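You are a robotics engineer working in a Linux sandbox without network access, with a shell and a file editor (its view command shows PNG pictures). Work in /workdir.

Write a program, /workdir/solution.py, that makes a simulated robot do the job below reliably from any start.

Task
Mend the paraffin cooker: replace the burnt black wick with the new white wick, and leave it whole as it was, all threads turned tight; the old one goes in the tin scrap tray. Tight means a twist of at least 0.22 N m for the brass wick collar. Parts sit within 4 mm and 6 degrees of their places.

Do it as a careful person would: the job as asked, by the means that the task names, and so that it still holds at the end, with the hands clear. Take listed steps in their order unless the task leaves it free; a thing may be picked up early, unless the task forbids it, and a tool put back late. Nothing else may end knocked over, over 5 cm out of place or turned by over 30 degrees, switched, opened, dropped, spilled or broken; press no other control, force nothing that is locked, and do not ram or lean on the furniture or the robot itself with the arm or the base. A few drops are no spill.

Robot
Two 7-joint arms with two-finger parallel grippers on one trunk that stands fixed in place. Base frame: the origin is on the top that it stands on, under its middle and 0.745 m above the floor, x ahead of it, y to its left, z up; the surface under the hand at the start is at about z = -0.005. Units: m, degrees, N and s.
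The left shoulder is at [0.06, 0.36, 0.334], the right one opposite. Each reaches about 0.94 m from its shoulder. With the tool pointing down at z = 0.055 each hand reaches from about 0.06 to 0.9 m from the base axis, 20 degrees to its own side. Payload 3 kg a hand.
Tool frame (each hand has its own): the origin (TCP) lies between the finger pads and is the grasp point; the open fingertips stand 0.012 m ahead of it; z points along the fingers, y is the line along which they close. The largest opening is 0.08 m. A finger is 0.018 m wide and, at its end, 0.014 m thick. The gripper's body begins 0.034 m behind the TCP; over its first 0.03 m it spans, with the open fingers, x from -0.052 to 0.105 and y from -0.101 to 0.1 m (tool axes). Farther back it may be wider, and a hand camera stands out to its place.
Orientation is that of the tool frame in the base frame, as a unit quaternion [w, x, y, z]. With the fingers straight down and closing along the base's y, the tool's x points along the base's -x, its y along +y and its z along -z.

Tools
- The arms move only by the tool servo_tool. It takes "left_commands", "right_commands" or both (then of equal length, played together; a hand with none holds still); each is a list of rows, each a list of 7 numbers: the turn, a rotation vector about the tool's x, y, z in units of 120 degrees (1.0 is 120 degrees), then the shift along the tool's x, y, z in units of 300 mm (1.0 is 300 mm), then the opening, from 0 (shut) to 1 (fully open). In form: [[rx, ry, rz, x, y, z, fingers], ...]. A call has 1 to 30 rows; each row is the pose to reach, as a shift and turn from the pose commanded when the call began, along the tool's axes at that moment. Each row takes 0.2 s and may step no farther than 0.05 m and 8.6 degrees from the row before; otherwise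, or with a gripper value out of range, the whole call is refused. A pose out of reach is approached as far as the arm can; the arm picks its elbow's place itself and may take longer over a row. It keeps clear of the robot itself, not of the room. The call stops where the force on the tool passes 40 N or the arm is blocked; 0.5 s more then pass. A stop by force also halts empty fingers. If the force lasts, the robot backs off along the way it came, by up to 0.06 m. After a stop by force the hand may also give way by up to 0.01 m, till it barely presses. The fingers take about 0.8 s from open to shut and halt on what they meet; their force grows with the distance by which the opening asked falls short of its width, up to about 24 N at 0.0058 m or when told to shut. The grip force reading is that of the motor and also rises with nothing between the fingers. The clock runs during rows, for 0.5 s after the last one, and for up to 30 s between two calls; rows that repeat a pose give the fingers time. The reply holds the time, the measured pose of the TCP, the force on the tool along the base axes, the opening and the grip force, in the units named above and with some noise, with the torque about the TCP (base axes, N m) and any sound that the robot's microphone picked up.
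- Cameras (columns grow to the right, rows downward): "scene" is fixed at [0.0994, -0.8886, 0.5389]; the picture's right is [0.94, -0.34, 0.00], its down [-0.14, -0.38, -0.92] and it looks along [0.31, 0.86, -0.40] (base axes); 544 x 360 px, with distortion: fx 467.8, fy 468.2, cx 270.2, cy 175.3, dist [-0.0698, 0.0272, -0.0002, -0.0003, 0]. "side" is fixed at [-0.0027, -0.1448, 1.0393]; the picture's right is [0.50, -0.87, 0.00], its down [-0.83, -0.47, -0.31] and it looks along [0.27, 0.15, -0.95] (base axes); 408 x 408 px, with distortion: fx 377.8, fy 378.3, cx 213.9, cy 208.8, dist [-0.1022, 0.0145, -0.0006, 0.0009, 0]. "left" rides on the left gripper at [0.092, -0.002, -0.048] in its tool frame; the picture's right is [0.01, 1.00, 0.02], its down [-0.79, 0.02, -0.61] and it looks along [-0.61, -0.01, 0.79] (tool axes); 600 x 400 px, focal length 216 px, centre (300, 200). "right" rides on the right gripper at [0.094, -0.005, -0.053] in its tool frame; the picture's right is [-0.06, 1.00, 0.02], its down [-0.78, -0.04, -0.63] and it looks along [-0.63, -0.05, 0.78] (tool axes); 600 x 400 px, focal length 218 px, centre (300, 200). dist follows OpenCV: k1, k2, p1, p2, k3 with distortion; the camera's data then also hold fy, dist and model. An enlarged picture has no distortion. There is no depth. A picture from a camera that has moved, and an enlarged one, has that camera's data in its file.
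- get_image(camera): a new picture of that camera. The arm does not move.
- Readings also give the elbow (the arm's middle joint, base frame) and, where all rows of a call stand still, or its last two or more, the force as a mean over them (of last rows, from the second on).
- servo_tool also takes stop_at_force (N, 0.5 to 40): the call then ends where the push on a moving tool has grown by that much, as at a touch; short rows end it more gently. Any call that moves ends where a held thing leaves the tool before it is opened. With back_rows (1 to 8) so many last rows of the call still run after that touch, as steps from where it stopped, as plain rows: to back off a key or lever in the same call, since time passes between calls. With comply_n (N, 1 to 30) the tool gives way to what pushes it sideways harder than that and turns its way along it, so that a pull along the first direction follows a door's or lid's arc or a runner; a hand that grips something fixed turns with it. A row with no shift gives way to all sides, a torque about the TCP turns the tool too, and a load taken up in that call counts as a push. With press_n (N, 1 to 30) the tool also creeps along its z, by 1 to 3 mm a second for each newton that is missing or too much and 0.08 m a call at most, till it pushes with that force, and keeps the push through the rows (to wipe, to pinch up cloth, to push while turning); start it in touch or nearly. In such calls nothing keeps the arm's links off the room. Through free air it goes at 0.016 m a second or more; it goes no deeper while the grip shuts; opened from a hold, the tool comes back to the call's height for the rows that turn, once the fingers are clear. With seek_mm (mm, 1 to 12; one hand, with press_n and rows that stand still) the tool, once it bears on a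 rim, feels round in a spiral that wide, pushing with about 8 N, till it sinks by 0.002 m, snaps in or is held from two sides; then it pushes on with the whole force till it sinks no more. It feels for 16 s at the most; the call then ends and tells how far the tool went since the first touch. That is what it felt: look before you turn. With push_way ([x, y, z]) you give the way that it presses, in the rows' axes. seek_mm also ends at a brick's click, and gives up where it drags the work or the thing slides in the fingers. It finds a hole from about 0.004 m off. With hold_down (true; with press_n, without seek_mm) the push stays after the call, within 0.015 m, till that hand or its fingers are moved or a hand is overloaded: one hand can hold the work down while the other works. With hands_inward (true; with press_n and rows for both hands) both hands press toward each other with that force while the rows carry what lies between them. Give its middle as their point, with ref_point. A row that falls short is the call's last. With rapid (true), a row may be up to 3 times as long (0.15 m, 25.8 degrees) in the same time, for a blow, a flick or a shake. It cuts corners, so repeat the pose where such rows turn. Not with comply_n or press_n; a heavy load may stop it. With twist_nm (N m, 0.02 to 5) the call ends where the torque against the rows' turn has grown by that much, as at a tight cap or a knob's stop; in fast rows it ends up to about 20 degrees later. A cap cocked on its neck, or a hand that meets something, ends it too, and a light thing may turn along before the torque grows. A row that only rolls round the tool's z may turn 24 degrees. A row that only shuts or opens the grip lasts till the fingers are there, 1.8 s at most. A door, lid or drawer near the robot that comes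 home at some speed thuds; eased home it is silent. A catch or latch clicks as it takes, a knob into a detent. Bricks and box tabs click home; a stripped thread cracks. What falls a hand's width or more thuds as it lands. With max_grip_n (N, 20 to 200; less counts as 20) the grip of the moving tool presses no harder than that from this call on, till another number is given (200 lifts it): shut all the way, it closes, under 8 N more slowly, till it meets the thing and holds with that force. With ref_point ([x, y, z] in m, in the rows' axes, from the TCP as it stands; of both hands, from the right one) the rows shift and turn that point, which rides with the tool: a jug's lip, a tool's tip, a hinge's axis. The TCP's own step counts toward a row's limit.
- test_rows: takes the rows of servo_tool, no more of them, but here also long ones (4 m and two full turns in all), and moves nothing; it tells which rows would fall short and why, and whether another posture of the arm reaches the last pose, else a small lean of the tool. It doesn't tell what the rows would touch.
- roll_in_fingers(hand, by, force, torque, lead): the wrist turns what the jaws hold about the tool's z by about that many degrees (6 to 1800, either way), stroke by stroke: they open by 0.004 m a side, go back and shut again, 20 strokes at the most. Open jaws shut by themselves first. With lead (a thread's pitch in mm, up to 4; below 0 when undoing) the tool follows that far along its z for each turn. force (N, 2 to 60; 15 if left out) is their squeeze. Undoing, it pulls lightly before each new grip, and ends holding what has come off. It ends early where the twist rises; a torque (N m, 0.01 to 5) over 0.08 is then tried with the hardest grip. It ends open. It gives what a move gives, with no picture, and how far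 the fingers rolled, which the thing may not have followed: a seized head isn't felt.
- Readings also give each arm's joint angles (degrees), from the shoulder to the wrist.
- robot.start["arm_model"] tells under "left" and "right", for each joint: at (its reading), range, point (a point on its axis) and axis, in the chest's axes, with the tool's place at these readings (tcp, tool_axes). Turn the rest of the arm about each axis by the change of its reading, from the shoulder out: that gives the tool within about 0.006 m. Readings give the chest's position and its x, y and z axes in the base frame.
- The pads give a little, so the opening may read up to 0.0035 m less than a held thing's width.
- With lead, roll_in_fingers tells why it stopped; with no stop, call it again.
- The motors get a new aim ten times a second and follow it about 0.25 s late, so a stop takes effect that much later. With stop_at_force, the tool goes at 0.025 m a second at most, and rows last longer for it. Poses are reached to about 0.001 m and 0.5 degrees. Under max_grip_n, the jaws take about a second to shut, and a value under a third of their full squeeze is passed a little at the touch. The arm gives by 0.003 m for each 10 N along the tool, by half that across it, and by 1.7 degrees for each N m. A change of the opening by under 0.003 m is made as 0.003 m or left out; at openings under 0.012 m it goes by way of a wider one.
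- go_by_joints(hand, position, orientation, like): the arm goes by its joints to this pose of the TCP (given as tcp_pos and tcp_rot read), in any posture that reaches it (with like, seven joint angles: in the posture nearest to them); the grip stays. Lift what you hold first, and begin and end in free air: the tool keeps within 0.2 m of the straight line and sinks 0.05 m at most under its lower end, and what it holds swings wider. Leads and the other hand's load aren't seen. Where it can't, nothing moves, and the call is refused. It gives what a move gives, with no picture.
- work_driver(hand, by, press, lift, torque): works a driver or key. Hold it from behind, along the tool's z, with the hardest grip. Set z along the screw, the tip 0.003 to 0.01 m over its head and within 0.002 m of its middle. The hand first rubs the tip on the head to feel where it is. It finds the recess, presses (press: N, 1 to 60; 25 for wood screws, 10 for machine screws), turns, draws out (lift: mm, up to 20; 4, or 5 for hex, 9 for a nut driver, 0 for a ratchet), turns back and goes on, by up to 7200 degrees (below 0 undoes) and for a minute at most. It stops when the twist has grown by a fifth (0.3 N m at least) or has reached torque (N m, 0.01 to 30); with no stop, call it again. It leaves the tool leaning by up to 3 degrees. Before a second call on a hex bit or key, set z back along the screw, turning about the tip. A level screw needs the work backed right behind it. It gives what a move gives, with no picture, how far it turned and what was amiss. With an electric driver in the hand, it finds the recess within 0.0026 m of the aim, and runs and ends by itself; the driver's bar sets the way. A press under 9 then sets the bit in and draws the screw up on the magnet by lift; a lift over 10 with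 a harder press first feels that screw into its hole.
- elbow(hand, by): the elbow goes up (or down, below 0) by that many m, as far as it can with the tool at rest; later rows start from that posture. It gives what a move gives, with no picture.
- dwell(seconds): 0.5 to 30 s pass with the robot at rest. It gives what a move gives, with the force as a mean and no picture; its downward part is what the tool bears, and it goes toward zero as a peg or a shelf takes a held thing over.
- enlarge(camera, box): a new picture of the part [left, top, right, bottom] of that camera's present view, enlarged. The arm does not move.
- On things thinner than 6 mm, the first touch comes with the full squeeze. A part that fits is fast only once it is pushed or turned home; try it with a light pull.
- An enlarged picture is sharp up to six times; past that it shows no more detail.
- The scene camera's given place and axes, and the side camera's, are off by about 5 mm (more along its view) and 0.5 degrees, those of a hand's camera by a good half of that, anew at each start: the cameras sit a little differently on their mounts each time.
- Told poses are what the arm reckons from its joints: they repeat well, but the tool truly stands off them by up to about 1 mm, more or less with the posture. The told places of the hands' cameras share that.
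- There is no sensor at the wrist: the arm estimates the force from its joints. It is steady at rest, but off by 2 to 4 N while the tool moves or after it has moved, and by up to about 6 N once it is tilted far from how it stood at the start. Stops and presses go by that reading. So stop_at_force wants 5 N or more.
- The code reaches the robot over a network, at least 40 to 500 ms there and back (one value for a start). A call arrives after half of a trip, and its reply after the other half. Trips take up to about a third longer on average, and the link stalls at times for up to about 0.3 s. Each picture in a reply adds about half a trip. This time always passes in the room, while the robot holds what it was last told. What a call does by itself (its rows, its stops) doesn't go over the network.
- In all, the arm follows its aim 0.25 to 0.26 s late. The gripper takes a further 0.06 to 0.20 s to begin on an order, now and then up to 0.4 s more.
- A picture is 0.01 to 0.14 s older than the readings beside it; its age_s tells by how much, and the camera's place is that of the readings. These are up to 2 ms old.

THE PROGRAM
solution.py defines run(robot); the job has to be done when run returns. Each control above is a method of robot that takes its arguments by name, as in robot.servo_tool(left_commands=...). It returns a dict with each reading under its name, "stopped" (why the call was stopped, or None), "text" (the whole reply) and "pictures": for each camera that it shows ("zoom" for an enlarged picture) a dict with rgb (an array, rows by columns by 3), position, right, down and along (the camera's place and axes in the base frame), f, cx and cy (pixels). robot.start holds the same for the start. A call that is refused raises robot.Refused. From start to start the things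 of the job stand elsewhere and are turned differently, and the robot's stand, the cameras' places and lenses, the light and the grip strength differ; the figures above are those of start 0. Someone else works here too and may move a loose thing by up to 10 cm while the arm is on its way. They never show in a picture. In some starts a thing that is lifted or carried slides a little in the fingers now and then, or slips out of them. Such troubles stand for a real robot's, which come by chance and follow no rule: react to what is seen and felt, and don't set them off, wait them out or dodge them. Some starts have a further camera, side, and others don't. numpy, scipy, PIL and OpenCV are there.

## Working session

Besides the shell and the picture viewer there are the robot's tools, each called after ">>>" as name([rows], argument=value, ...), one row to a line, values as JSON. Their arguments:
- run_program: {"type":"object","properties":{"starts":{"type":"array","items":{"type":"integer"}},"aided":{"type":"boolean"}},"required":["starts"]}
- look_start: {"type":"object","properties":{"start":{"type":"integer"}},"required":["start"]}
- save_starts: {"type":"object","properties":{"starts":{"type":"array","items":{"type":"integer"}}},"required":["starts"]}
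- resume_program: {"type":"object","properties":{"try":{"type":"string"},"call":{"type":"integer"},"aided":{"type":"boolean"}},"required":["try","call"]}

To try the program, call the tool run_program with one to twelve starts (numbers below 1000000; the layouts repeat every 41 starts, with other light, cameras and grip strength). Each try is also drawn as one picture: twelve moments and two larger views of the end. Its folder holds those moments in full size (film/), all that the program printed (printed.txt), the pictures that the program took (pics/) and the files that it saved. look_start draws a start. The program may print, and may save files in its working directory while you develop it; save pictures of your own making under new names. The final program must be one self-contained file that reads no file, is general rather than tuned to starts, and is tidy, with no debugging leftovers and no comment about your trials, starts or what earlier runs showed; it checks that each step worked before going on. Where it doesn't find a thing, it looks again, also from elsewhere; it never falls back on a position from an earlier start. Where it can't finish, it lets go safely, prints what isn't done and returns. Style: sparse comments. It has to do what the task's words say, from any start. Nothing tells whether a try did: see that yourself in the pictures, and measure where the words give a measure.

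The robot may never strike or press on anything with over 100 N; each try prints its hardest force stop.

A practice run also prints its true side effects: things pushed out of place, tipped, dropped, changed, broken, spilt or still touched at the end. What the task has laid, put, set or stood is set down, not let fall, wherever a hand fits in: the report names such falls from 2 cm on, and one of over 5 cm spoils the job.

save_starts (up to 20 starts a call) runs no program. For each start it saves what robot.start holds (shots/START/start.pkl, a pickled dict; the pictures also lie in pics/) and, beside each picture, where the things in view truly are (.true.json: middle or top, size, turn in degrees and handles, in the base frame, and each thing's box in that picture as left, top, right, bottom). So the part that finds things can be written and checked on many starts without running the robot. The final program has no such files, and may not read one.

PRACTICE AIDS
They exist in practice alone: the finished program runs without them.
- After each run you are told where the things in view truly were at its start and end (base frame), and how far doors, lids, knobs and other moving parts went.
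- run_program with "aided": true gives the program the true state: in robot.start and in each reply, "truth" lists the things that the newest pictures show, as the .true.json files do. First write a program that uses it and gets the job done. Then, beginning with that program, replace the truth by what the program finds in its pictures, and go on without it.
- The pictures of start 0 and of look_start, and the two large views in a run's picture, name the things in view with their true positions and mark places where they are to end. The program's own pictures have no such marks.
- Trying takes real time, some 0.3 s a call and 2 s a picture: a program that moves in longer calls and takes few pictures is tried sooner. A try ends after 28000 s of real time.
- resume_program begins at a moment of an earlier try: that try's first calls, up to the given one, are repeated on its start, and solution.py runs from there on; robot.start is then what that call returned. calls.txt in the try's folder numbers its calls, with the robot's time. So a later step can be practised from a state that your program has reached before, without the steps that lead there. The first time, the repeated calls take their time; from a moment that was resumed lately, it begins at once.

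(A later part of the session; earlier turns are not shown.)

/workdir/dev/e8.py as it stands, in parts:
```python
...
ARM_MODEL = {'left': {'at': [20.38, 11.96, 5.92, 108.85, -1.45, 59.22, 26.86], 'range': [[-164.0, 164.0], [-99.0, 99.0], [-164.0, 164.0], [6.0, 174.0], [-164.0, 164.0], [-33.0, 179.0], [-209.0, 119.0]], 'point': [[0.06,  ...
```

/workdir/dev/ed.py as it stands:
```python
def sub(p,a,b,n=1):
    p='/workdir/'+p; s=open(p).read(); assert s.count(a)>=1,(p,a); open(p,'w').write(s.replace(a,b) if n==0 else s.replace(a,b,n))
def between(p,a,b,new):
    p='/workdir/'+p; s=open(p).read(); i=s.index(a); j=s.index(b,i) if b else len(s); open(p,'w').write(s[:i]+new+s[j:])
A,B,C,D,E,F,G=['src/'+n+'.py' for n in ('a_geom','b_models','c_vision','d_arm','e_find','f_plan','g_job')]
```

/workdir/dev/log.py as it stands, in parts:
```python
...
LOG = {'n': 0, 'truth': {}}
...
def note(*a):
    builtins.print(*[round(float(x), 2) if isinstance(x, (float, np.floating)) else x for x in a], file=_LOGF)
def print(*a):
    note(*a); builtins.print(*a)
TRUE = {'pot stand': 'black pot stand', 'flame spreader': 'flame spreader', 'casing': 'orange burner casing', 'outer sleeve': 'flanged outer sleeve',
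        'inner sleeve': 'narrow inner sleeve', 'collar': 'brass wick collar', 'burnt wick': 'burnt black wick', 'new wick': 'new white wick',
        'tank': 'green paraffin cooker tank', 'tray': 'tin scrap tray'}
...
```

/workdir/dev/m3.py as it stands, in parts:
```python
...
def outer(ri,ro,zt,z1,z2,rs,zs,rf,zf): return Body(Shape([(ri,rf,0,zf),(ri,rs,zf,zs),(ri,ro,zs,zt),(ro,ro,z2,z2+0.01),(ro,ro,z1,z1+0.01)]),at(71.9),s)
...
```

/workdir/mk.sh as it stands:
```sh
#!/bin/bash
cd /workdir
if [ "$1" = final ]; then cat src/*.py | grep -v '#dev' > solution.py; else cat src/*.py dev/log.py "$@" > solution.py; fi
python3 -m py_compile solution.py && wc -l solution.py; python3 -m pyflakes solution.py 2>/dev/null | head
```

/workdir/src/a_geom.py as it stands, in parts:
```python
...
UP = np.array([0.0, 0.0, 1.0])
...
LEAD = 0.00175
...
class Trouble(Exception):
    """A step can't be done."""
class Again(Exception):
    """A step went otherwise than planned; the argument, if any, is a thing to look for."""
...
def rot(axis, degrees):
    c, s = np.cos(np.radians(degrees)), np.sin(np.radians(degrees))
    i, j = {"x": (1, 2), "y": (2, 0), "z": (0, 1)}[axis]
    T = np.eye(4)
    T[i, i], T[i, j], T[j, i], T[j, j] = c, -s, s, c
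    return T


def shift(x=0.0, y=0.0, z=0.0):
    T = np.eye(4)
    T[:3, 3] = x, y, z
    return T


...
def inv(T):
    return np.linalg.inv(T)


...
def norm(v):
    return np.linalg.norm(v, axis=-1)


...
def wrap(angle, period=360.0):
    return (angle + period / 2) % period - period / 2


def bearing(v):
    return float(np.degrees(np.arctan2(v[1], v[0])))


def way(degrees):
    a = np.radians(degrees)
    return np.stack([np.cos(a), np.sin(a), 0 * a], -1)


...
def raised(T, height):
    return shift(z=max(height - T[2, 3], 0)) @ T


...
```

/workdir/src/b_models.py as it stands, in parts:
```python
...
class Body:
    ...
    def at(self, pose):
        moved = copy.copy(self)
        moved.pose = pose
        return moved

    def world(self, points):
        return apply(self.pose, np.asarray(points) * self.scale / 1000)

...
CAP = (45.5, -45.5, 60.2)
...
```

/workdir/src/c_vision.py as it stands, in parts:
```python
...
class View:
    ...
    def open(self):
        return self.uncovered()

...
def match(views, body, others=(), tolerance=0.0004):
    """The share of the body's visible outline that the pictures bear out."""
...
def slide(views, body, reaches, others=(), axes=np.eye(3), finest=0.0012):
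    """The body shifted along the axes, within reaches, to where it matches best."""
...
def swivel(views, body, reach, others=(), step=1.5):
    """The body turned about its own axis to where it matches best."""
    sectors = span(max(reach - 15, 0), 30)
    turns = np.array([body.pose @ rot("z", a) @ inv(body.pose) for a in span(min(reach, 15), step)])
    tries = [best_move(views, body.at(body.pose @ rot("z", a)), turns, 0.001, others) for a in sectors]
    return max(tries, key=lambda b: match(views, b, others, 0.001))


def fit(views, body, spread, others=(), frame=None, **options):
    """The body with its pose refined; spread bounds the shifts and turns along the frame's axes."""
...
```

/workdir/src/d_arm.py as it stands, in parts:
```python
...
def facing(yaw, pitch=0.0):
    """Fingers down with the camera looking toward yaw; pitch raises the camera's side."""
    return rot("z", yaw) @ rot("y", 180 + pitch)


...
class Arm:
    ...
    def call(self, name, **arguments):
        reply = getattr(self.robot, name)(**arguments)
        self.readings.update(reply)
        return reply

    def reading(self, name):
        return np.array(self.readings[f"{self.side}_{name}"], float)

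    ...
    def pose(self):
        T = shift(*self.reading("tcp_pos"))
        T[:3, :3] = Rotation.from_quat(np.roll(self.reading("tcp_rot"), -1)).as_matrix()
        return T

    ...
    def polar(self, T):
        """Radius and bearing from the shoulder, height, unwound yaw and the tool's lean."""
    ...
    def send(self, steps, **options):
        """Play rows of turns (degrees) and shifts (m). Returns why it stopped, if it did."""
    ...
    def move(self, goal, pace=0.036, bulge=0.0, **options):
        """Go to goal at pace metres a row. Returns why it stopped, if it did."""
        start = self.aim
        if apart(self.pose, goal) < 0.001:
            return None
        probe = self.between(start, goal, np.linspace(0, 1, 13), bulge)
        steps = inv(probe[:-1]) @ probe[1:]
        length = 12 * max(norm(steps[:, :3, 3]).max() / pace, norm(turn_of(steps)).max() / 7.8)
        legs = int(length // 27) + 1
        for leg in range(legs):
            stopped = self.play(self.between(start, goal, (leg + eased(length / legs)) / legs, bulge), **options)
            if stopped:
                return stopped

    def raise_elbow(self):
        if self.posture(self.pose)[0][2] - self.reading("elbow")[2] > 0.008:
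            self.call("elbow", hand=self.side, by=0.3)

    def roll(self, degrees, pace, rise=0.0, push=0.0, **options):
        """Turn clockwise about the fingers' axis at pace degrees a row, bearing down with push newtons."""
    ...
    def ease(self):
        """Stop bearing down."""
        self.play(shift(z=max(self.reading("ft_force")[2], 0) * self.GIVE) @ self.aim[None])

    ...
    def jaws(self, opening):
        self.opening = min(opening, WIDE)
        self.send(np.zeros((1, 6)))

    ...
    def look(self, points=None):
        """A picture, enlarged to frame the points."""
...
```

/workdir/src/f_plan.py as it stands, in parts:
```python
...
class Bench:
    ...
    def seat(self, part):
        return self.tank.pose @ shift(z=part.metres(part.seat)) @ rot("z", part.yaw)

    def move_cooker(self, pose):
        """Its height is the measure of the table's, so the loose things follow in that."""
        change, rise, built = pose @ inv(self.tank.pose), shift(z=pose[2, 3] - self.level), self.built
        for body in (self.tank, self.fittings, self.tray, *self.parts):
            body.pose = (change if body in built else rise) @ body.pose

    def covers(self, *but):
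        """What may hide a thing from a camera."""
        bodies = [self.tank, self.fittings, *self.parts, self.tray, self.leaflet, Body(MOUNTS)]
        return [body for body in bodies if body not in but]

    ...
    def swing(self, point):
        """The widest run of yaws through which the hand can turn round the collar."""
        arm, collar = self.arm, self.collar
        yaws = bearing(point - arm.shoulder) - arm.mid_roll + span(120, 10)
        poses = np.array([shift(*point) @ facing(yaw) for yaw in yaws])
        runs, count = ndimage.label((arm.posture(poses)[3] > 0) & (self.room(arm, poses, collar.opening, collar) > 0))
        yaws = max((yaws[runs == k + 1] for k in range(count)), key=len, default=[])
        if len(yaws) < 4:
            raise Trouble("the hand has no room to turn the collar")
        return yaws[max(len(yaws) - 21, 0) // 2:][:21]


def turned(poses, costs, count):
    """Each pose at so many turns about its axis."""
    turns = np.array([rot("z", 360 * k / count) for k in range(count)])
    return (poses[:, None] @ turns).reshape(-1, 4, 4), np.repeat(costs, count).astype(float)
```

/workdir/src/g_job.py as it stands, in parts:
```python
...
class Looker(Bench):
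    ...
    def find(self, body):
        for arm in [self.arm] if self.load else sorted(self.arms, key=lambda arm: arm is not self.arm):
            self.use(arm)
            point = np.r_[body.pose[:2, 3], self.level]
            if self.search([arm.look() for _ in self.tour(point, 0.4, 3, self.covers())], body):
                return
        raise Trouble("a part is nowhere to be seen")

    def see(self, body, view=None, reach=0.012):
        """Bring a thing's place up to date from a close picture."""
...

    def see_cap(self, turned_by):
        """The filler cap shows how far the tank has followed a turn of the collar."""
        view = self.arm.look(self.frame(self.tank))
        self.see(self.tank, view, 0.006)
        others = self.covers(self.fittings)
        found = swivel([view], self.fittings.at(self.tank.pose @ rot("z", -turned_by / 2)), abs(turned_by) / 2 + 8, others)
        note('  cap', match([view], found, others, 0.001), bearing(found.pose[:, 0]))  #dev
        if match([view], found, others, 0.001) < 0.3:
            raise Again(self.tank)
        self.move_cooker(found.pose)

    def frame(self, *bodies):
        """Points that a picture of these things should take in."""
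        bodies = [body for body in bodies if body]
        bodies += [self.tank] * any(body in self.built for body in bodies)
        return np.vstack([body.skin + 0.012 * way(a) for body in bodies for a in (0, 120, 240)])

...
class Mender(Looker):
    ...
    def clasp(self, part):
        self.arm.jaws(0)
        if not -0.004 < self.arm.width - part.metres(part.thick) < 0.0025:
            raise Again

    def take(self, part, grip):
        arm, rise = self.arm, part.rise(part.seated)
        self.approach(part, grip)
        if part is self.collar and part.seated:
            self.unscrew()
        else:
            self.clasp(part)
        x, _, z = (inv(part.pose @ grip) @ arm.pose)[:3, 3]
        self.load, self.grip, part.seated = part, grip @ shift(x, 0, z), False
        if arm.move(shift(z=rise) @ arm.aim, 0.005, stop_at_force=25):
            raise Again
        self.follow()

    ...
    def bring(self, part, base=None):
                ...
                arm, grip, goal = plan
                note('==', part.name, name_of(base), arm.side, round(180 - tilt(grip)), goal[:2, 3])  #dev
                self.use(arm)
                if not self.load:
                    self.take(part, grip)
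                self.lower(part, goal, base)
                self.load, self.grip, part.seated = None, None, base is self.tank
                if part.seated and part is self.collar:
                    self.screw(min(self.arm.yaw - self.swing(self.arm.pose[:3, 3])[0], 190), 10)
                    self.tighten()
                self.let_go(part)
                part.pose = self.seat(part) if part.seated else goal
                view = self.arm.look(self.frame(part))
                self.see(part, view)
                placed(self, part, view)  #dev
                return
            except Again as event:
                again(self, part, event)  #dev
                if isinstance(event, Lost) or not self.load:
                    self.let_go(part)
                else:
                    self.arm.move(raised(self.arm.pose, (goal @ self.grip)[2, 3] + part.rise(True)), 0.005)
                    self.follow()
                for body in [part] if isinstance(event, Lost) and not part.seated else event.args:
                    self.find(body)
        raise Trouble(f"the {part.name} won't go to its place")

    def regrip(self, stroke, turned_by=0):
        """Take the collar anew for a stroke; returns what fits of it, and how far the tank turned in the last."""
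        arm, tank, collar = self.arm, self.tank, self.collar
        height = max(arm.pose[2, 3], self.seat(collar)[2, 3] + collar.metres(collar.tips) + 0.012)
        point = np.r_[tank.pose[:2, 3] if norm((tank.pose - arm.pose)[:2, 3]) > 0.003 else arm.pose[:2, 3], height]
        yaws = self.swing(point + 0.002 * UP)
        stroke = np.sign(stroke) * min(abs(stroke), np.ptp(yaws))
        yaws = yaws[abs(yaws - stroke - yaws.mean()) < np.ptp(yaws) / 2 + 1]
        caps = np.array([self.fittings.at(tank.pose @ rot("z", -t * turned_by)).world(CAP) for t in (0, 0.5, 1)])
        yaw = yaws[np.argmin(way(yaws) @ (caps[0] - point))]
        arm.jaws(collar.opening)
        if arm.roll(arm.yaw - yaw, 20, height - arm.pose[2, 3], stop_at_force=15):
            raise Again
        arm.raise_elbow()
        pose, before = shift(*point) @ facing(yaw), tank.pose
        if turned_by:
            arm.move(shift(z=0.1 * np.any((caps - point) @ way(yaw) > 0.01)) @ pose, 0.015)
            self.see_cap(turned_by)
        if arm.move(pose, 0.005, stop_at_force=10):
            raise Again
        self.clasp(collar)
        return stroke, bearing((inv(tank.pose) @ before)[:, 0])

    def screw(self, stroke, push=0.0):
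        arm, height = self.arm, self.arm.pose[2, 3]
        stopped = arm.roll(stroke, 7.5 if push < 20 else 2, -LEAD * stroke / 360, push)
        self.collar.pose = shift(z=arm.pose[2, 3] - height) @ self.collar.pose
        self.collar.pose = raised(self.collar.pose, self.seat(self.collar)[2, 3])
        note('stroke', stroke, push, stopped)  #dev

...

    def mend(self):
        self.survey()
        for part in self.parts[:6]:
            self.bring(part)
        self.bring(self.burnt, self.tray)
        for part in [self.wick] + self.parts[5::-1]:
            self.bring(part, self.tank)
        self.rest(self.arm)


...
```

```bash
cd /workdir && sed -n '/ 702.2 l/,/ 718.2 l/p' runs/018_start8/log.txt | sed 's/lean [^F]*//; s/ el .*sl [0-9.-]*//; s/tilt 0 //' | cut -c1-130; grep -n " 673.8 s" runs/018_start8/calls.txt; for d in runs/0*; do f=$d/log.txt; [ -f $f ] && echo -n "${d##*start}:$(grep -oE "w 5[0-9]\.[0-9] [0-9]+" $f | awk '{print $3}' | sort -n | tail -1) "; done; grep -ho "finger_force: [0-9.]*" runs/00*/printed.txt 2>/dev/null | sort | uniq -c | tail -3
```

```text
     702.2 l n13 [ 231.4 -182.6   58.5] yaw -21.2 F [ 1.9  0.5 -0.1] tz 0.06 w 54.3 26 
     703.5 l n 1 [ 231.3 -182.1   58.6] yaw -21.1 F [-0.6  0.4  0.1] tz 0.08 w 65.3 0 
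     704.5 l n 1 [ 231.4 -181.9   58.8] yaw -17.5 F [-1.6  0.3  2.2] tz 0.09 w 65.3 0 stop_at_force=15
     706.4 l n 1 [ 231.3 -181.9   58.9] yaw -17.0 F [-2.6  0.9  6.9] tz 0.48 w 54.7 26 
     711.1 l n19 [ 230.8 -181.1   55.1] yaw -45.3 F [-0.9  1.  -1.8] tz 0.16 w 53.5 23 
stroke 28 24 None
     712.3 l n 1 [ 231.1 -182.2   59.3] yaw -45.3 F [-0.6  0.4  1.2] tz 0.10 w 64.5 0 
     713.6 l n 2 [ 231.2 -181.9   59. ] yaw -17.2 F [0.5 0.7 1.3] tz 0.10 w 64.5 0 stop_at_force=15
     714.6 l n 1 [ 231.1 -180.8   57.9] yaw -17.7 F [0.6 0.5 2.1] tz 0.05 w 64.5 0 
  see v60 tank m 0.67 moved [-0.5  1.5] 0.13 err [ 0.6 -0.5] z -0.8 yaw -1.7 tankyaw -100 rel 132 cz [0.045, 0.065]
  cap 0.76 -102.19
     716.5 l n 1 [ 231.1 -181.1   59.2] yaw -17.7 F [-0.3  0.5  0.9] tz 0.09 w 64.5 0 stop_at_force=10
     718.2 l n 1 [ 231.1 -181.    59.1] yaw -17.7 F [0.1 1.1 0.8] tz -0.08 w 54.7 26 
278:278 673.8 s servo_tool
103: 43: 45: 47: 48: 50: 55: 57: 63: 70: 77: 93: 15:35 2:24 27:44 8: 27: 15: 2:24 27:45 8:27 27:45 15: 2:24 27:44 8:26       4 finger_force: 0.0
      6 finger_force: 0.1
```

```bash
cd /workdir && n=$(grep -n "tankyaw -141 rel 125" runs/016_start8/log.txt | head -1 | cut -d: -f1); sed -n "$((n-9)),${n}p" runs/016_start8/log.txt | sed 's/ el .*sl [0-9.-]*//; s/tilt 0 //' | cut -c1-130
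cat > dev/e9.py <<'E'

def run(robot):
    readings = dict(robot.start)
    if 'arm_model' not in readings: readings['arm_model'] = ARM_MODEL
    a = Arm(robot, 'left', readings); a.opening = 0
    def st():
        a.look(); T = LOG['truth']; y = T[TRUE['tank']]['yaw']
        return '%d %d' % (y, wrap(T[TRUE['collar']]['yaw'] - y))
    def rd():
        a.call('dwell', seconds=0.5); return np.array([a.reading('ft_force')[2], a.reading('torque')[2]])
    def probe(deg, push=0):
        z = a.pose[2, 3]; w = a.width
        steps = np.outer(np.r_[0, 0, np.linspace(0, 1, int(abs(deg) / 1.5) + 2)[1:]], [0, 0, deg, 0, 0, 0]); steps[:, 5] = push * a.GIVE
        a.send(steps); q0 = a.reading('torque')[2]; e = rd(); dz = a.pose[2, 3] - z; w2 = a.width
        a.jaws(0.062); o = rd()
        if push: a.send(np.array([[0, 0, 0, 0, 0, -push * a.GIVE]] * 2))
        s = '[%s w%.1f>%.1f F%.0f dz%.1f t%.2f/%.2f]' % (st(), w * 1000, w2 * 1000, (e - o)[0], dz * 1000, q0 - o[1], (e - o)[1]); a.jaws(0)
        return s
    a.roll(12, 7)
    print(0, *[probe(3) for k in range(9)])
    for push in (0, 3, 6):
        print(push, *[probe(7) for k in range(5)])
    a.jaws(0.062); o = rd(); a.jaws(0); a.move(shift(z=0.004) @ a.aim, 0.002); print('weight', rd() - o); a.move(shift(z=-0.004) @ a.aim, 0.002)
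E
tail -1 dev/e8.py >> dev/e9.py; ./mk.sh dev/e9.py
```

```text
  see v74 tank m 0.53 moved [-0.2 -0.1] -0.01 err [ 1.9 -0.1] z -1.4 yaw 24.6 tankyaw -141 rel 130 cz [0.045, 0.065]
     767.4 l n 1 [ 225.6 -172.5   58.9] yaw -17.6 lean -0.1 0.2 F [-0.6  0.2 -0.5] tz 0.02 w 65.5 0 
     769.2 l n 1 [ 225.7 -172.2   58.9] yaw -17.8 lean 0.2 -0.0 F [0.  4.3 1.5] tz 0.29 w 54.3 26 
      ! stopped in row 13 (left hand): the torque grew by the amount asked
     773.6 l n28 [ 227.1 -173.3   57.4] yaw -28.6 lean 0.3 -0.1 F [ 1.4 -1.7  2.3] tz 0.05 w 53.5 24 twist_nm=0.55
     775.4 l n 1 [ 227.  -173.2   57.5] yaw -28.4 lean 0.2 -0.2 F [ 1.  -3.1  2.3] tz 0.22 w 53.5 24 
stroke 1093.83 False
     777.4 l n 1 [ 227.  -173.2   57.8] yaw -28.4 lean 0.1 -0.1 F [-0.1  0.1 -0.6] tz 0.08 w 66.5 0 
     778.6 l n 1 [ 226.6 -173.7   59. ] yaw -17.4 lean 0.5 0.0 F [0.  0.  1.4] tz -0.03 w 66.5 0 stop_at_force=15
  see v75 tank m 0.56 moved [-0.5  0.3] -0.19 err [1.4 0.2] z -1.4 yaw 24.5 tankyaw -141 rel 125 cz [0.045, 0.065]
1616 solution.py
```

>>> resume_program(try="018_start8", call=278, aided=true)

```text
start 8: the program ran to its end; ended at 891 s after 152 calls; force stops 0; side effects: wick collar is still touched; picture: runs/019_start8/film.png
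truly, at the start (base frame, m): green paraffin cooker tank middle [0.229, -0.183, 0.038], turned -118.0 degrees; new white wick middle [0.257, -0.011, 0.009], turned -33.0 degrees; flanged outer sleeve middle [0.229, -0.183, 0.1], turned -118.0 degrees; orange burner casing middle [0.229, -0.183, 0.101], turned -118.0 degrees; flame spreader middle [0.229, -0.183, 0.141], turned -118.0 degrees; black pot stand middle [0.229, -0.183, 0.108], turned -118.0 degrees; brass wick collar middle [0.229, -0.183, 0.055], turned -118.0 degrees; tin scrap tray top [0.291, 0.097, -0.002], turned -114.0 degrees; paraffin cooker leaflet middle [0.6, -0.157, 0.137], turned -85.0 degrees; tin scrap tray middle [0.291, 0.097, 0.006], turned -114.0 degrees
truly, at the end (base frame, m): green paraffin cooker tank middle [0.234, -0.182, 0.038], turned 155.0 degrees; new white wick middle [0.234, -0.182, 0.065], turned -132.0 degrees; narrow inner sleeve middle [0.395, -0.151, 0.026], turned -105.0 degrees; flanged outer sleeve middle [0.42, -0.275, 0.029], turned -91.0 degrees; orange burner casing middle [0.596, 0.2, 0.027], turned -60.0 degrees; flame spreader middle [0.37, -0.051, 0.006], turned -105.0 degrees; black pot stand middle [0.319, -0.425, 0.059], turned -180.0 degrees; brass wick collar middle [0.234, -0.182, 0.055], turned -73.0 degrees; burnt black wick middle [0.289, 0.099, 0.013], turned -114.0 degrees; tin scrap tray top [0.291, 0.097, -0.002], turned -114.0 degrees; tin scrap tray middle [0.291, 0.097, 0.006], turned -114.0 degrees; paraffin cooker leaflet middle [0.6, -0.157, 0.137], turned -85.0 degrees
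0 [-118 144 w53.4>53.4 F2 dz0.0 t0.06/-0.11] [-118 141 w53.4>53.4 F0 dz0.1 t0.16/0.05] [-118 138 w53.4>53.4 F-1 dz0.0 t0.45/-0.10] [-119 136 w53.4>53.4 F1 dz0.0 t0.19/0.46] [-121 136 w53.4>53.4 F1 dz0.0 t0.53/0.46] [-123 136 w53.4>53.4 F1 dz0.0 t0.44/0.37] [-125 136 w53.5>53.6 F1 dz0.0 t0.35/0.43] [-125 135 w53.6>53.7 F0 dz0.0 t0.46/0.38] [-125 135 w53.8>53.9 F-0 dz0.0 t0.35/0.04]
0 [-125 135 w53.9>53.7 F-0 dz0.0 t0.19/-0.10] [-127 135 w53.6>53.5 F2 dz0.0 t0.23/0.38] [-133 134 w53.5>53.6 F0 dz-0.1 t0.67/-0.13] [-139 134 w53.6>53.7 F1 dz-0.1 t0.46/0.08] [-145 133 w53.7>53.8 F3 dz-0.3 t0.54/-0.11]
3 [-152 134 w53.7>53.8 F2 dz0.0 t0.11/0.32] [-159 134 w53.8>53.8 F-1 dz-0.1 t0.07/-0.03] [-165 133 w53.8>53.9 F0 dz0.0 t0.44/0.32] [-171 133 w53.9>53.9 F2 dz0.1 t0.29/0.24] [-177 133 w54.0>54.1 F2 dz0.1 t0.45/0.07]
6 [177 133 w54.1>54.2 F-0 dz0.2 t0.17/0.29] [170 133 w54.2>54.2 F-1 dz-0.1 t0.19/0.26] [165 132 w54.3>54.5 F2 dz0.0 t0.29/0.14] [159 133 w54.5>54.5 F1 dz0.0 t0.35/0.19] [155 133 w54.6>54.7 F-2 dz-0.1 t0.31/0.22]
weight [-9.8  -0.02]
```

```bash
cd /workdir && grep -n " 696.1 s" runs/018_start2/calls.txt
cat > dev/e9.py <<'E'

def run(robot):
    readings = dict(robot.start)
    if 'arm_model' not in readings: readings['arm_model'] = ARM_MODEL
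    a = Arm(robot, 'left', readings); a.opening = 0; home = a.pose
    def st():
        a.look(); T = LOG['truth']; y = T[TRUE['tank']]['yaw']
        return '%d %d' % (y, wrap(T[TRUE['collar']]['yaw'] - y))
    def probe(phase, push):
        a.jaws(0.066); a.move(home @ rot('z', phase)); a.jaws(0)
        z = a.pose[2, 3]; w = a.width
        a.roll(9, 2, 0, push)
        return '[%s w%.1f>%.1f dz%.1f]' % (st(), w * 1000, a.width * 1000, (a.pose[2, 3] - z) * 1000)
    def feel(opening):
        out = []
        for t in (0.15, 0.25, 0.35, 0.45, 0.6):
            n = 0
            for k in range(6):
                a.jaws(0.066); a.move(home @ rot('z', 3.75 * k)); a.jaws(opening)
                n += bool(a.roll(7, 1.5, twist_nm=t))
            out.append((t, n))
        return out
    print('air', feel(0.066)); print('held', feel(0), st())
    for push in (0, 5, 10, 16):
        print(push, *[probe(4.5 * k, push) for k in range(5)])
E
tail -1 dev/e8.py >> dev/e9.py; ./mk.sh dev/e9.py
```

```text
293:293 696.1 s servo_tool
1618 solution.py
```

>>> resume_program(try="018_start2", call=293, aided=true)

```text
start 2: the program crashed; ended at 1041 s after 241 calls; force stops 0; side effects: the hand isn't clear of wick tank; picture: runs/020_start2/film.png
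truly, at the start (base frame, m): green paraffin cooker tank middle [0.306, -0.185, 0.041], turned -109.0 degrees; new white wick middle [0.137, 0.073, 0.01], turned 161.0 degrees; flanged outer sleeve middle [0.306, -0.185, 0.105], turned -109.0 degrees; orange burner casing middle [0.306, -0.185, 0.106], turned -109.0 degrees; flame spreader middle [0.306, -0.185, 0.149], turned -109.0 degrees; black pot stand middle [0.306, -0.185, 0.114], turned -109.0 degrees; brass wick collar middle [0.306, -0.185, 0.058], turned -109.0 degrees; tin scrap tray top [0.268, 0.127, -0.002], turned 148.0 degrees; paraffin cooker leaflet middle [0.583, -0.155, 0.122], turned -93.0 degrees
truly, at the end (base frame, m): green paraffin cooker tank middle [0.273, -0.169, 0.041], turned -118.0 degrees; new white wick middle [0.273, -0.169, 0.069], turned 132.0 degrees; narrow inner sleeve middle [0.145, -0.1, 0.028], turned -90.0 degrees; flanged outer sleeve middle [0.395, 0.0, 0.031], turned -90.0 degrees; orange burner casing middle [0.57, 0.224, 0.029], turned -60.0 degrees; flame spreader middle [0.543, -0.475, 0.007], turned 164.0 degrees; black pot stand middle [0.345, -0.45, 0.063], turned -135.0 degrees; brass wick collar middle [0.273, -0.169, 0.058], turned 72.0 degrees; burnt black wick middle [0.269, 0.125, 0.014], turned -108.0 degrees; tin scrap tray top [0.268, 0.127, -0.002], turned 148.0 degrees; paraffin cooker leaflet middle [0.583, -0.155, 0.122], turned -93.0 degrees; tin scrap tray middle [0.268, 0.127, 0.006], turned 148.0 degrees
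air [(0.15, 0), (0.25, 0), (0.35, 0), (0.45, 0), (0.6, 0)]
Traceback (most recent call last):
  File "solution.py", line 1615, in run
    print('air', feel(0.066)); print('held', feel(0), st())
                                             ~~~~^^^
  File "solution.py", line 1612, in feel
    n += bool(a.roll(7, 1.5, twist_nm=t))
              ~~~~~~^^^^^^^^^^^^^^^^^^^^
  File "solution.py", line 783, in roll
    stopped = self.send(steps, **options)
  File "solution.py", line 1586, in _send2
    return _send(self, steps, **o)
  File "solution.py", line 752, in send
    raise Lost
<run_path>.Lost
```

```bash
cd /workdir && grep -B1 "twist_nm" runs/020_start2/log.txt | grep -v "^--" | awk '/torque grew/{s="STOP"; next} /twist_nm/{for(i=1;i<=NF;i++){if($i=="w")w=$(i+1); if($i=="yaw")y=$(i+1); if($i=="tz")t=$(i+1)}; if(w<62) printf "%s w%s y%s t%s %s | ", $NF, w, y, t, s; s=""}' | sed 's/twist_nm=//g'
```

```text
0.15 w55.8 y-17.6 t0.04  | 0.15 w56.4 y-21.3 t0.01  | 0.15 w56.4 y-23.7 t0.11 STOP | 0.15 w56.4 y-25.9 t-0.16 STOP | 0.15 w56.4 y-26.1 t-0.07 STOP | 0.15 w55.8 y-35.2 t-0.17 STOP | 0.25 w56.7 y-11.8 t-0.34 STOP | 0.25 w56.1 y-19.9 t-0.24 STOP | 0.25 w56.1 y-19.7 t-0.32 STOP | 0.25 w55.8 y-21.6 t-0.13 STOP | 0.25 w56.4 y-25.7 t-0.28 STOP | 0.25 w56.7 y-29.8 t-0.09 STOP | 0.35 w57.3 y-11.0 t-0.41 STOP | 0.35 w57.0 y-14.8 t-0.06 STOP | 0.35 w56.1 y-19.1 t-0.12 STOP | 0.35 w56.4 y-27.9 t0.19  | 0.35 w56.4 y-26.3 t-0.19 STOP | 0.35 w56.1 y-35.6 t0.08  | 0.45 w56.4 y-17.2 t0.15  | 0.45 w56.1 y-20.8 t0.32  | 0.45 w55.8 y-24.4 t0.37  | 0.45 w55.8 y-26.1 t-0.19 STOP | 0.45 w56.1 y-32.6 t0.38  | 0.45 w55.2 y-36.1 t0.07  | 0.6 w55.2 y-17.2 t0.15  | 0.6 w54.6 y-21.2 t0.21  | 0.6 w0.0 y-25.0 t0.03  | 
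```

```bash
cd /workdir/dev && python3 - <<'E'
from ed import *
between(G,"    def regrip(","    def mend(",'''    def twist(self, degrees, firmness=0.0, phase=0.0):
        """A clockwise stroke on the collar, bearing down with that share of the grip's force.

        Returns how far the hand and the tank turned. The fingers end open.
        """
        arm, collar, before = self.arm, self.collar, self.tank.pose
        point = collar.world(collar.tips * UP) + 0.012 * UP
        if norm(point[:2] - arm.aim[:2, 3]) < 0.0015:
            point[:2] = arm.aim[:2, 3]
        yaws = self.swing(point)
        degrees = np.clip(degrees + phase, -np.ptp(yaws), np.ptp(yaws))
        yaws = yaws[abs(yaws - degrees - yaws.mean()) < np.ptp(yaws) / 2 + 1]
        caps = np.array([self.tank.at(before @ rot("z", -t * degrees)).world(CAP) for t in (0, 0.5, 1)]) - point
        start = shift(*point) @ facing(yaws[np.argmin(way(yaws) @ caps[0])])
        self.turn_to(start @ rot("z", phase))
        self.clasp(collar)
        push, degrees = firmness * arm.reading("finger_force"), degrees - phase
        arm.roll(degrees, 8 if abs(degrees) > 25 else 2, -LEAD * degrees / 360, push)
        note('stroke', degrees, push, None)  #dev
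        arm.jaws(collar.opening)
        self.turn_to(shift(z=0.1 if np.any(caps @ start[:3, 0] < -0.015) else 0.004) @ start)
        self.see_collar(degrees)
        return degrees, wrap(bearing((inv(self.tank.pose) @ before)[:, 0]) - degrees / 2) + degrees / 2

    def turn_to(self, pose):
        """Swing the open fingers round the collar."""
        arm = self.arm
        if (arm.move(raised(arm.aim, pose[2, 3]), 0.02) or arm.roll(arm.yaw - arm.polar(pose)[3], 20, stop_at_force=15)
                or arm.move(raised(pose, arm.aim[2, 3])) or arm.move(pose, 0.005, stop_at_force=10)):
            raise Again
        arm.raise_elbow()

    def face_tank(self, heading):
        """Lift the tank a little by its tight collar and turn it."""
        for _ in range(4):
            off = wrap(bearing(self.tank.pose[:, 0]) - heading)
            if abs(off) > 6:
                self.twist(off, -0.25)

    def unscrew(self):
        """Turn the collar till it lifts without the tank, and end holding it."""
        arm, collar, turned_by, tries = self.arm, self.collar, 0, 0
        while turned_by < 2500 and tries < 8:
            if not turned_by:
                self.face_tank(self.heading)
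                self.twist(-20, 0.4, -4.5 * (tries % 5))
                tries += 1
            stroke, spun = self.twist(-200 if turned_by else -40)
            turned_by = turned_by - stroke if spun > -10 else 0
            if turned_by > 1150:
                screwed = shift(*collar.world(collar.tips * UP) + 0.012 * UP) @ facing(arm.yaw)
                self.turn_to(screwed)
                self.clasp(collar)
                arm.move(shift(z=0.006) @ screwed, 0.002, stop_at_force=8)
                self.see_collar()
                if (collar.pose - self.seat(collar))[2, 3] > 0.0075:
                    return
                arm.move(screwed, 0.002, stop_at_force=15)
                arm.jaws(collar.opening)
        raise Trouble("the collar doesn't come off")

    def tighten(self):
        """Screw the collar down till it drags the tank round, which takes more than the twist asked for."""
        arm, collar, spun = self.arm, self.collar, 0
        turned_by = np.clip(arm.yaw - self.swing(arm.pose[:3, 3])[0], 0, 190)
        arm.roll(turned_by, 8, -LEAD * turned_by / 360, 6)
        arm.jaws(collar.opening)
        while spun < 4 and turned_by < 1700:
            stroke, followed = self.twist(np.clip(850 - turned_by, 56, 190), 0.15)
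            turned_by, spun = turned_by + stroke, max(spun + followed - 1, 0)
        if (collar.pose - self.seat(collar))[2, 3] > 0.002:
            raise Again
        self.face_tank(self.heading + 6)
        spun = 0
        for phase in np.arange(10) * 9 % 22.5:
            spun += self.twist(12, 0.35, phase)[1]
            if spun > 10:
                return
        if spun < 3 and not any(self.resists() for _ in range(3)):
            raise Again

    def resists(self):
        self.clasp(self.collar)
        stopped = self.arm.roll(12, 1.5, twist_nm=0.3)
        self.arm.jaws(self.collar.opening)
        return stopped

''')
between(G,"    def see_cap(","    def frame(",'''    def see_collar(self, stroke=0):
        """The collar's height and, by the filler cap, how far the tank has followed a stroke."""
        view = self.arm.look(self.frame(self.tank))
        self.see(self.tank, view, 0.006)
        if stroke:
            others = self.covers(self.fittings)
            cap = swivel([view], self.fittings.at(self.tank.pose @ rot("z", -stroke / 2)), abs(stroke) / 2 + 8, others)
            cap = fit([view], cap, (0, 0, 0, 0, 0, 2), others)
            note('  cap', match([view], cap, others, 0.001), bearing(cap.pose[:, 0]))  #dev
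            if match([view], cap, others, 0.001) < 0.3:
                raise Again(self.tank)
            self.move_cooker(cap.pose)
        others = self.covers(self.collar)
        collar = slide([view], self.collar.at(shift(z=0.006) @ self.seat(self.collar)), (0, 0, 0.008), others)
        self.collar.pose = fit([view], collar, (0.0003, 0.0003, 0.002, 0, 0, 0), others).pose
        note('  cap z', (self.collar.pose - self.seat(self.collar))[2, 3] * 1000, match([view], self.collar, others))  #dev

''')
sub(G,"                    self.screw(min(self.arm.yaw - self.swing(self.arm.pose[:3, 3])[0], 190), 10)\n","")
sub(G,"            self.unscrew()\n","            self.unscrew()\n            grip = inv(part.pose) @ arm.pose\n")
sub(F,"poses = np.array([shift(*point) @ facing(yaw) for yaw in yaws])","poses = np.array([shift(*point + 0.002 * UP) @ facing(yaw) for yaw in yaws])")
sub(D,"        if stopped:\n            self.ease()","        if stopped and push:\n            self.ease()")
sub(G,"                for body in [part] if isinstance(event, Lost)","                if isinstance(event, Lost): self.find(part); raise Trouble('lost')  #dev\n                for body in [part] if isinstance(event, Lost)")
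E
cd .. && ./mk.sh
```

```text
1606 solution.py
```

>>> run_program(starts=[2,8,0,1,4,5,6,7,9,10], aided=true)

```text
start 2: the program ran to its end; ended at 1254 s after 610 calls; force stops 0; side effects: none; picture: runs/021_start2/film.png
truly, at the start (base frame, m): green paraffin cooker tank middle [0.306, -0.185, 0.041], turned -109.0 degrees; new white wick middle [0.137, 0.073, 0.01], turned 161.0 degrees; flanged outer sleeve middle [0.306, -0.185, 0.105], turned -109.0 degrees; orange burner casing middle [0.306, -0.185, 0.106], turned -109.0 degrees; flame spreader middle [0.306, -0.185, 0.149], turned -109.0 degrees; black pot stand middle [0.306, -0.185, 0.114], turned -109.0 degrees; brass wick collar middle [0.306, -0.185, 0.058], turned -109.0 degrees; tin scrap tray top [0.268, 0.127, -0.002], turned 148.0 degrees; paraffin cooker leaflet middle [0.583, -0.155, 0.122], turned -93.0 degrees
truly, at the end (base frame, m): green paraffin cooker tank middle [0.303, -0.181, 0.041], turned -118.0 degrees; new white wick middle [0.303, -0.181, 0.069], turned 107.0 degrees; narrow inner sleeve middle [0.304, -0.181, 0.111], turned -118.0 degrees; flanged outer sleeve middle [0.304, -0.181, 0.105], turned -117.0 degrees; orange burner casing middle [0.304, -0.18, 0.106], turned -118.0 degrees; flame spreader middle [0.304, -0.181, 0.149], turned -117.0 degrees; black pot stand middle [0.303, -0.181, 0.114], turned -118.0 degrees; brass wick collar middle [0.303, -0.181, 0.058], turned 132.0 degrees; burnt black wick middle [0.271, 0.122, 0.014], turned -116.0 degrees; tin scrap tray top [0.268, 0.127, -0.002], turned 148.0 degrees
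Again new wick Again ['new wick'] ['take', 'approach', 'see'] 585

start 8: the program ran to its end; ended at 1175 s after 554 calls; force stops 0; side effects: none; picture: runs/021_start8/film.png
truly, at the start (base frame, m): green paraffin cooker tank middle [0.229, -0.183, 0.038], turned -118.0 degrees; new white wick middle [0.257, -0.011, 0.009], turned -33.0 degrees; flanged outer sleeve middle [0.229, -0.183, 0.1], turned -118.0 degrees; orange burner casing middle [0.229, -0.183, 0.101], turned -118.0 degrees; flame spreader middle [0.229, -0.183, 0.141], turned -118.0 degrees; black pot stand middle [0.229, -0.183, 0.108], turned -118.0 degrees; brass wick collar middle [0.229, -0.183, 0.055], turned -118.0 degrees; tin scrap tray top [0.291, 0.097, -0.002], turned -114.0 degrees; paraffin cooker leaflet middle [0.6, -0.157, 0.137], turned -85.0 degrees; tin scrap tray middle [0.291, 0.097, 0.006], turned -114.0 degrees
truly, at the end (base frame, m): green paraffin cooker tank middle [0.229, -0.178, 0.038], turned -129.0 degrees; new white wick middle [0.229, -0.177, 0.065], turned -56.0 degrees; narrow inner sleeve middle [0.229, -0.177, 0.105], turned -129.0 degrees; flanged outer sleeve middle [0.23, -0.177, 0.1], turned -128.0 degrees; orange burner casing middle [0.23, -0.177, 0.101], turned -129.0 degrees; flame spreader middle [0.23, -0.177, 0.141], turned 125.0 degrees; black pot stand middle [0.23, -0.177, 0.108], turned -128.0 degrees; brass wick collar middle [0.229, -0.178, 0.055], turned 139.0 degrees; burnt black wick middle [0.289, 0.098, 0.013], turned -115.0 degrees; tin scrap tray top [0.291, 0.097, -0.002], turned -114.0 degrees
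Again flame spreader Again ['flame spreader'] ['take', 'approach', 'see'] 1051

start 0: the program ran to its end; ended at 1006 s after 494 calls; force stops 1, the hardest at 40 N; side effects: wick casing is still touched; picture: runs/021_start0/film.png
truly, at the start (base frame, m): green paraffin cooker tank middle [0.291, -0.125, 0.038], turned -78.0 degrees; new white wick middle [0.286, 0.036, 0.009], turned -73.0 degrees; flanged outer sleeve middle [0.291, -0.125, 0.099], turned -78.0 degrees; orange burner casing middle [0.291, -0.125, 0.1], turned -78.0 degrees; flame spreader middle [0.291, -0.125, 0.141], turned -78.0 degrees; black pot stand middle [0.291, -0.125, 0.108], turned -78.0 degrees; brass wick collar middle [0.291, -0.125, 0.055], turned -78.0 degrees; tin scrap tray top [0.171, 0.137, -0.002], turned -115.0 degrees; paraffin cooker leaflet middle [0.546, -0.186, 0.13], turned -100.0 degrees
truly, at the end (base frame, m): green paraffin cooker tank middle [0.289, -0.111, 0.038], turned -83.0 degrees; new white wick middle [0.288, -0.111, 0.065], turned -91.0 degrees; narrow inner sleeve middle [0.289, -0.11, 0.105], turned -84.0 degrees; flanged outer sleeve middle [0.288, -0.109, 0.099], turned -83.0 degrees; orange burner casing middle [0.286, -0.091, 0.211], turned -83.0 degrees; flame spreader middle [0.395, 0.05, 0.007], turned -120.0 degrees; black pot stand middle [0.345, -0.525, 0.059], turned -150.0 degrees; brass wick collar middle [0.289, -0.111, 0.055], turned -16.0 degrees; burnt black wick middle [0.171, 0.138, 0.013], turned -14.0 degrees; tin scrap tray top [0.171, 0.137, -0.002], turned -115.0 degrees; tin scrap tray middle [0.171, 0.137, 0.007], turned -115.0 degrees; paraffin cooker leaflet middle [0.594, -0.184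, 0.13], turned -111.0 degrees
Again collar Again [] ['lower', 'go'] 484
Again new wick Again ['new wick'] ['take', 'approach', 'see'] 550
Again casing Again [] ['lower'] 987
Again casing Again [] ['lower'] 1000
Not done: no hand can move the casing.

start 1: the program ran to its end; ended at 1192 s after 624 calls; force stops 0; side effects: none; picture: runs/021_start1/film.png
truly, at the start (base frame, m): green paraffin cooker tank middle [0.259, -0.116, 0.047], turned -108.0 degrees; new white wick middle [0.313, 0.091, 0.016], turned 103.0 degrees; flanged outer sleeve middle [0.259, -0.116, 0.113], turned -108.0 degrees; orange burner casing middle [0.259, -0.116, 0.114], turned -108.0 degrees; flame spreader middle [0.259, -0.116, 0.158], turned -108.0 degrees; black pot stand middle [0.259, -0.116, 0.122], turned -108.0 degrees; brass wick collar middle [0.259, -0.116, 0.065], turned -108.0 degrees; tin scrap tray top [0.397, 0.199, 0.003], turned -105.0 degrees; paraffin cooker leaflet middle [0.595, -0.017, 0.125], turned -92.0 degrees; tin scrap tray middle [0.397, 0.199, 0.011], turned -105.0 degrees
truly, at the end (base frame, m): green paraffin cooker tank middle [0.25, -0.111, 0.047], turned -127.0 degrees; new white wick middle [0.251, -0.111, 0.076], turned 63.0 degrees; narrow inner sleeve middle [0.251, -0.111, 0.118], turned -126.0 degrees; flanged outer sleeve middle [0.251, -0.111, 0.113], turned -126.0 degrees; orange burner casing middle [0.252, -0.11, 0.114], turned -126.0 degrees; flame spreader middle [0.251, -0.111, 0.158], turned -127.0 degrees; black pot stand middle [0.252, -0.111, 0.122], turned -126.0 degrees; brass wick collar middle [0.25, -0.111, 0.065], turned 110.0 degrees; tin scrap tray top [0.397, 0.199, 0.003],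 turned -105.0 degrees

start 4: the program ran to its end; ended at 992 s after 534 calls; force stops 0; side effects: none; picture: runs/021_start4/film.png
truly, at the start (base frame, m): green paraffin cooker tank middle [0.258, -0.122, 0.042], turned -120.0 degrees; new white wick middle [0.301, 0.199, 0.012], turned -23.0 degrees; flanged outer sleeve middle [0.258, -0.122, 0.104], turned -120.0 degrees; orange burner casing middle [0.258, -0.122, 0.105], turned -120.0 degrees; flame spreader middle [0.258, -0.122, 0.147], turned -120.0 degrees; black pot stand middle [0.258, -0.122, 0.113], turned -120.0 degrees; brass wick collar middle [0.258, -0.122, 0.059], turned -120.0 degrees; paraffin cooker leaflet middle [0.609, -0.1, 0.14], turned -70.0 degrees
truly, at the end (base frame, m): green paraffin cooker tank middle [0.254, -0.12, 0.042], turned -126.0 degrees; new white wick middle [0.254, -0.12, 0.069], turned -58.0 degrees; narrow inner sleeve middle [0.254, -0.12, 0.109], turned -126.0 degrees; flanged outer sleeve middle [0.254, -0.119, 0.104], turned -129.0 degrees; orange burner casing middle [0.254, -0.119, 0.105], turned -126.0 degrees; flame spreader middle [0.254, -0.12, 0.147], turned -128.0 degrees; black pot stand middle [0.254, -0.119, 0.113], turned -126.0 degrees; brass wick collar middle [0.254, -0.12, 0.059], turned 165.0 degrees; burnt black wick middle [0.312, 0.37, 0.016], turned -68.0 degrees

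start 5: the program ran to its end; ended at 1322 s after 551 calls; force stops 0; side effects: none; picture: runs/021_start5/film.png
truly, at the start (base frame, m): green paraffin cooker tank middle [0.267, -0.235, 0.044], turned -66.0 degrees; new white wick middle [0.173, -0.005, 0.014], turned 95.0 degrees; flanged outer sleeve middle [0.267, -0.235, 0.107], turned -66.0 degrees; orange burner casing middle [0.267, -0.235, 0.108], turned -66.0 degrees; flame spreader middle [0.267, -0.235, 0.15], turned -66.0 degrees; black pot stand middle [0.267, -0.235, 0.115], turned -66.0 degrees; brass wick collar middle [0.267, -0.235, 0.061], turned -66.0 degrees; tin scrap tray top [0.159, 0.161, 0.002], turned -93.0 degrees; paraffin cooker leaflet middle [0.6, -0.13, 0.134], turned -98.0 degrees
truly, at the end (base frame, m): green paraffin cooker tank middle [0.265, -0.234, 0.044], turned -75.0 degrees; new white wick middle [0.265, -0.234, 0.072], turned 95.0 degrees; narrow inner sleeve middle [0.266, -0.234, 0.112], turned -71.0 degrees; flanged outer sleeve middle [0.265, -0.234, 0.107], turned -75.0 degrees; orange burner casing middle [0.266, -0.234, 0.108], turned -75.0 degrees; flame spreader middle [0.267, -0.234, 0.15], turned -75.0 degrees; black pot stand middle [0.348, -0.458, 0.065], turned -120.0 degrees; brass wick collar middle [0.265, -0.234, 0.061], turned 33.0 degrees; burnt black wick middle [0.16, 0.16, 0.017], turned -47.0 degrees; tin scrap tray top [0.159, 0.161, 0.002], turned -93.0 degrees
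Again collar Again [] ['lower'] 588
Again pot stand Lost [] ['lower', 'go', 'move', 'play', 'send'] 1300
Not done: lost.

start 6: the program ran to its end; ended at 33 s after 17 calls; force stops 0; side effects: none; picture: runs/021_start6/film.png
truly, at the start (base frame, m): green paraffin cooker tank middle [0.216, -0.08, 0.037], turned -85.0 degrees; new white wick middle [0.35, 0.149, 0.008], turned 45.0 degrees; flanged outer sleeve middle [0.216, -0.08, 0.098], turned -85.0 degrees; orange burner casing middle [0.216, -0.08, 0.099], turned -85.0 degrees; flame spreader middle [0.216, -0.08, 0.139], turned -85.0 degrees; black pot stand middle [0.216, -0.08, 0.106], turned -85.0 degrees; brass wick collar middle [0.216, -0.08, 0.053], turned -85.0 degrees; tin scrap tray top [0.31, 0.3, -0.003], turned -107.0 degrees; paraffin cooker leaflet middle [0.596, -0.066, 0.125], turned -85.0 degrees
truly, at the end (base frame, m): green paraffin cooker tank middle [0.216, -0.08, 0.037], turned -85.0 degrees; new white wick middle [0.35, 0.149, 0.008], turned 45.0 degrees; flanged outer sleeve middle [0.216, -0.08, 0.098], turned -85.0 degrees; orange burner casing middle [0.216, -0.08, 0.099], turned -85.0 degrees; flame spreader middle [0.216, -0.08, 0.139], turned -85.0 degrees; black pot stand middle [0.216, -0.08, 0.106], turned -85.0 degrees; brass wick collar middle [0.216, -0.08, 0.053], turned -85.0 degrees; tin scrap tray top [0.31, 0.3, -0.003], turned -107.0 degrees; paraffin cooker leaflet middle [0.596, -0.066, 0.125], turned -85.0 degrees
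Not done: the arm has no clear way.

start 7: the program ran to its end; ended at 33 s after 17 calls; force stops 0; side effects: none; picture: runs/021_start7/film.png
truly, at the start (base frame, m): green paraffin cooker tank middle [0.218, -0.173, 0.035], turned -100.0 degrees; new white wick middle [0.151, 0.04, 0.006], turned -38.0 degrees; flanged outer sleeve middle [0.218, -0.173, 0.097], turned -100.0 degrees; orange burner casing middle [0.218, -0.173, 0.097], turned -100.0 degrees; flame spreader middle [0.218, -0.173, 0.138], turned -100.0 degrees; black pot stand middle [0.218, -0.173, 0.105], turned -100.0 degrees; brass wick collar middle [0.218, -0.173, 0.052], turned -100.0 degrees; tin scrap tray top [0.263, 0.145, -0.005], turned 88.0 degrees; paraffin cooker leaflet middle [0.49, -0.19, 0.116], turned -96.0 degrees
truly, at the end (base frame, m): green paraffin cooker tank middle [0.218, -0.173, 0.035], turned -100.0 degrees; new white wick middle [0.151, 0.04, 0.006], turned -38.0 degrees; flanged outer sleeve middle [0.218, -0.173, 0.097], turned -100.0 degrees; orange burner casing middle [0.218, -0.173, 0.097], turned -100.0 degrees; flame spreader middle [0.218, -0.173, 0.138], turned -100.0 degrees; black pot stand middle [0.218, -0.173, 0.105], turned -100.0 degrees; brass wick collar middle [0.218, -0.173, 0.052], turned -100.0 degrees; tin scrap tray top [0.263, 0.145, -0.005], turned 88.0 degrees; paraffin cooker leaflet middle [0.49, -0.19, 0.116], turned -96.0 degrees; tin scrap tray middle [0.263, 0.145, 0.003], turned 88.0 degrees
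Not done: the arm has no clear way.

start 9: the program ran to its end; ended at 1048 s after 531 calls; force stops 0; side effects: none; picture: runs/021_start9/film.png
truly, at the start (base frame, m): green paraffin cooker tank middle [0.244, -0.105, 0.04], turned -106.0 degrees; new white wick middle [0.342, 0.132, 0.008], turned -139.0 degrees; flanged outer sleeve middle [0.244, -0.105, 0.109], turned -106.0 degrees; orange burner casing middle [0.244, -0.105, 0.11], turned -106.0 degrees; flame spreader middle [0.244, -0.105, 0.156], turned -106.0 degrees; black pot stand middle [0.244, -0.105, 0.119], turned -106.0 degrees; brass wick collar middle [0.244, -0.105, 0.059], turned -106.0 degrees; tin scrap tray top [0.27, 0.311, -0.005], turned -83.0 degrees; paraffin cooker leaflet middle [0.592, -0.028, 0.12], turned -89.0 degrees
truly, at the end (base frame, m): green paraffin cooker tank middle [0.24, -0.104, 0.04], turned -113.0 degrees; new white wick middle [0.24, -0.104, 0.071], turned -148.0 degrees; narrow inner sleeve middle [0.416, -0.189, 0.011], turned -175.0 degrees; flanged outer sleeve middle [0.17, 0.1, 0.03], turned -105.0 degrees; orange burner casing middle [0.545, 0.301, 0.028], turned -60.0 degrees; flame spreader middle [0.395, 0.025, 0.005], turned -120.0 degrees; black pot stand middle [0.37, -0.35, 0.064], turned -105.0 degrees; brass wick collar middle [0.24, -0.104, 0.059], turned -126.0 degrees; burnt black wick middle [0.272, 0.313, 0.012], turned 171.0 degrees; tin scrap tray top [0.27, 0.311, -0.005], turned -83.0 degrees; paraffin cooker leaflet middle [0.592, -0.028, 0.12], turned -89.0 degrees
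Again inner sleeve Again ['inner sleeve'] ['take', 'approach', 'see'] 999
Not done: a part is nowhere to be seen.

start 10: the program ran to its end; ended at 26 s after 13 calls; force stops 0; side effects: none; picture: runs/021_start10/film.png
truly, at the start (base frame, m): green paraffin cooker tank middle [0.291, -0.173, 0.043], turned -107.0 degrees; new white wick middle [0.186, 0.03, 0.014], turned -54.0 degrees; flanged outer sleeve middle [0.291, -0.173, 0.105], turned -107.0 degrees; orange burner casing middle [0.291, -0.173, 0.106], turned -107.0 degrees; flame spreader middle [0.291, -0.173, 0.147], turned -107.0 degrees; black pot stand middle [0.291, -0.173, 0.113], turned -107.0 degrees; brass wick collar middle [0.291, -0.173, 0.06], turned -107.0 degrees; tin scrap tray top [0.367, 0.089, 0.002], turned -72.0 degrees; paraffin cooker leaflet middle [0.608, -0.095, 0.133], turned -97.0 degrees; tin scrap tray middle [0.367, 0.089, 0.01], turned -72.0 degrees
truly, at the end (base frame, m): green paraffin cooker tank middle [0.291, -0.173, 0.043], turned -107.0 degrees; new white wick middle [0.186, 0.03, 0.014], turned -54.0 degrees; flanged outer sleeve middle [0.291, -0.173, 0.105], turned -107.0 degrees; orange burner casing middle [0.291, -0.173, 0.106], turned -107.0 degrees; flame spreader middle [0.291, -0.173, 0.147], turned -107.0 degrees; black pot stand middle [0.291, -0.173, 0.113], turned -107.0 degrees; brass wick collar middle [0.291, -0.173, 0.06], turned -107.0 degrees; tin scrap tray top [0.367, 0.089, 0.002], turned -72.0 degrees; paraffin cooker leaflet middle [0.608, -0.095, 0.133], turned -97.0 degrees; tin scrap tray middle [0.367, 0.089, 0.01], turned -72.0 degrees
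Not done: the arm has no clear way.
```

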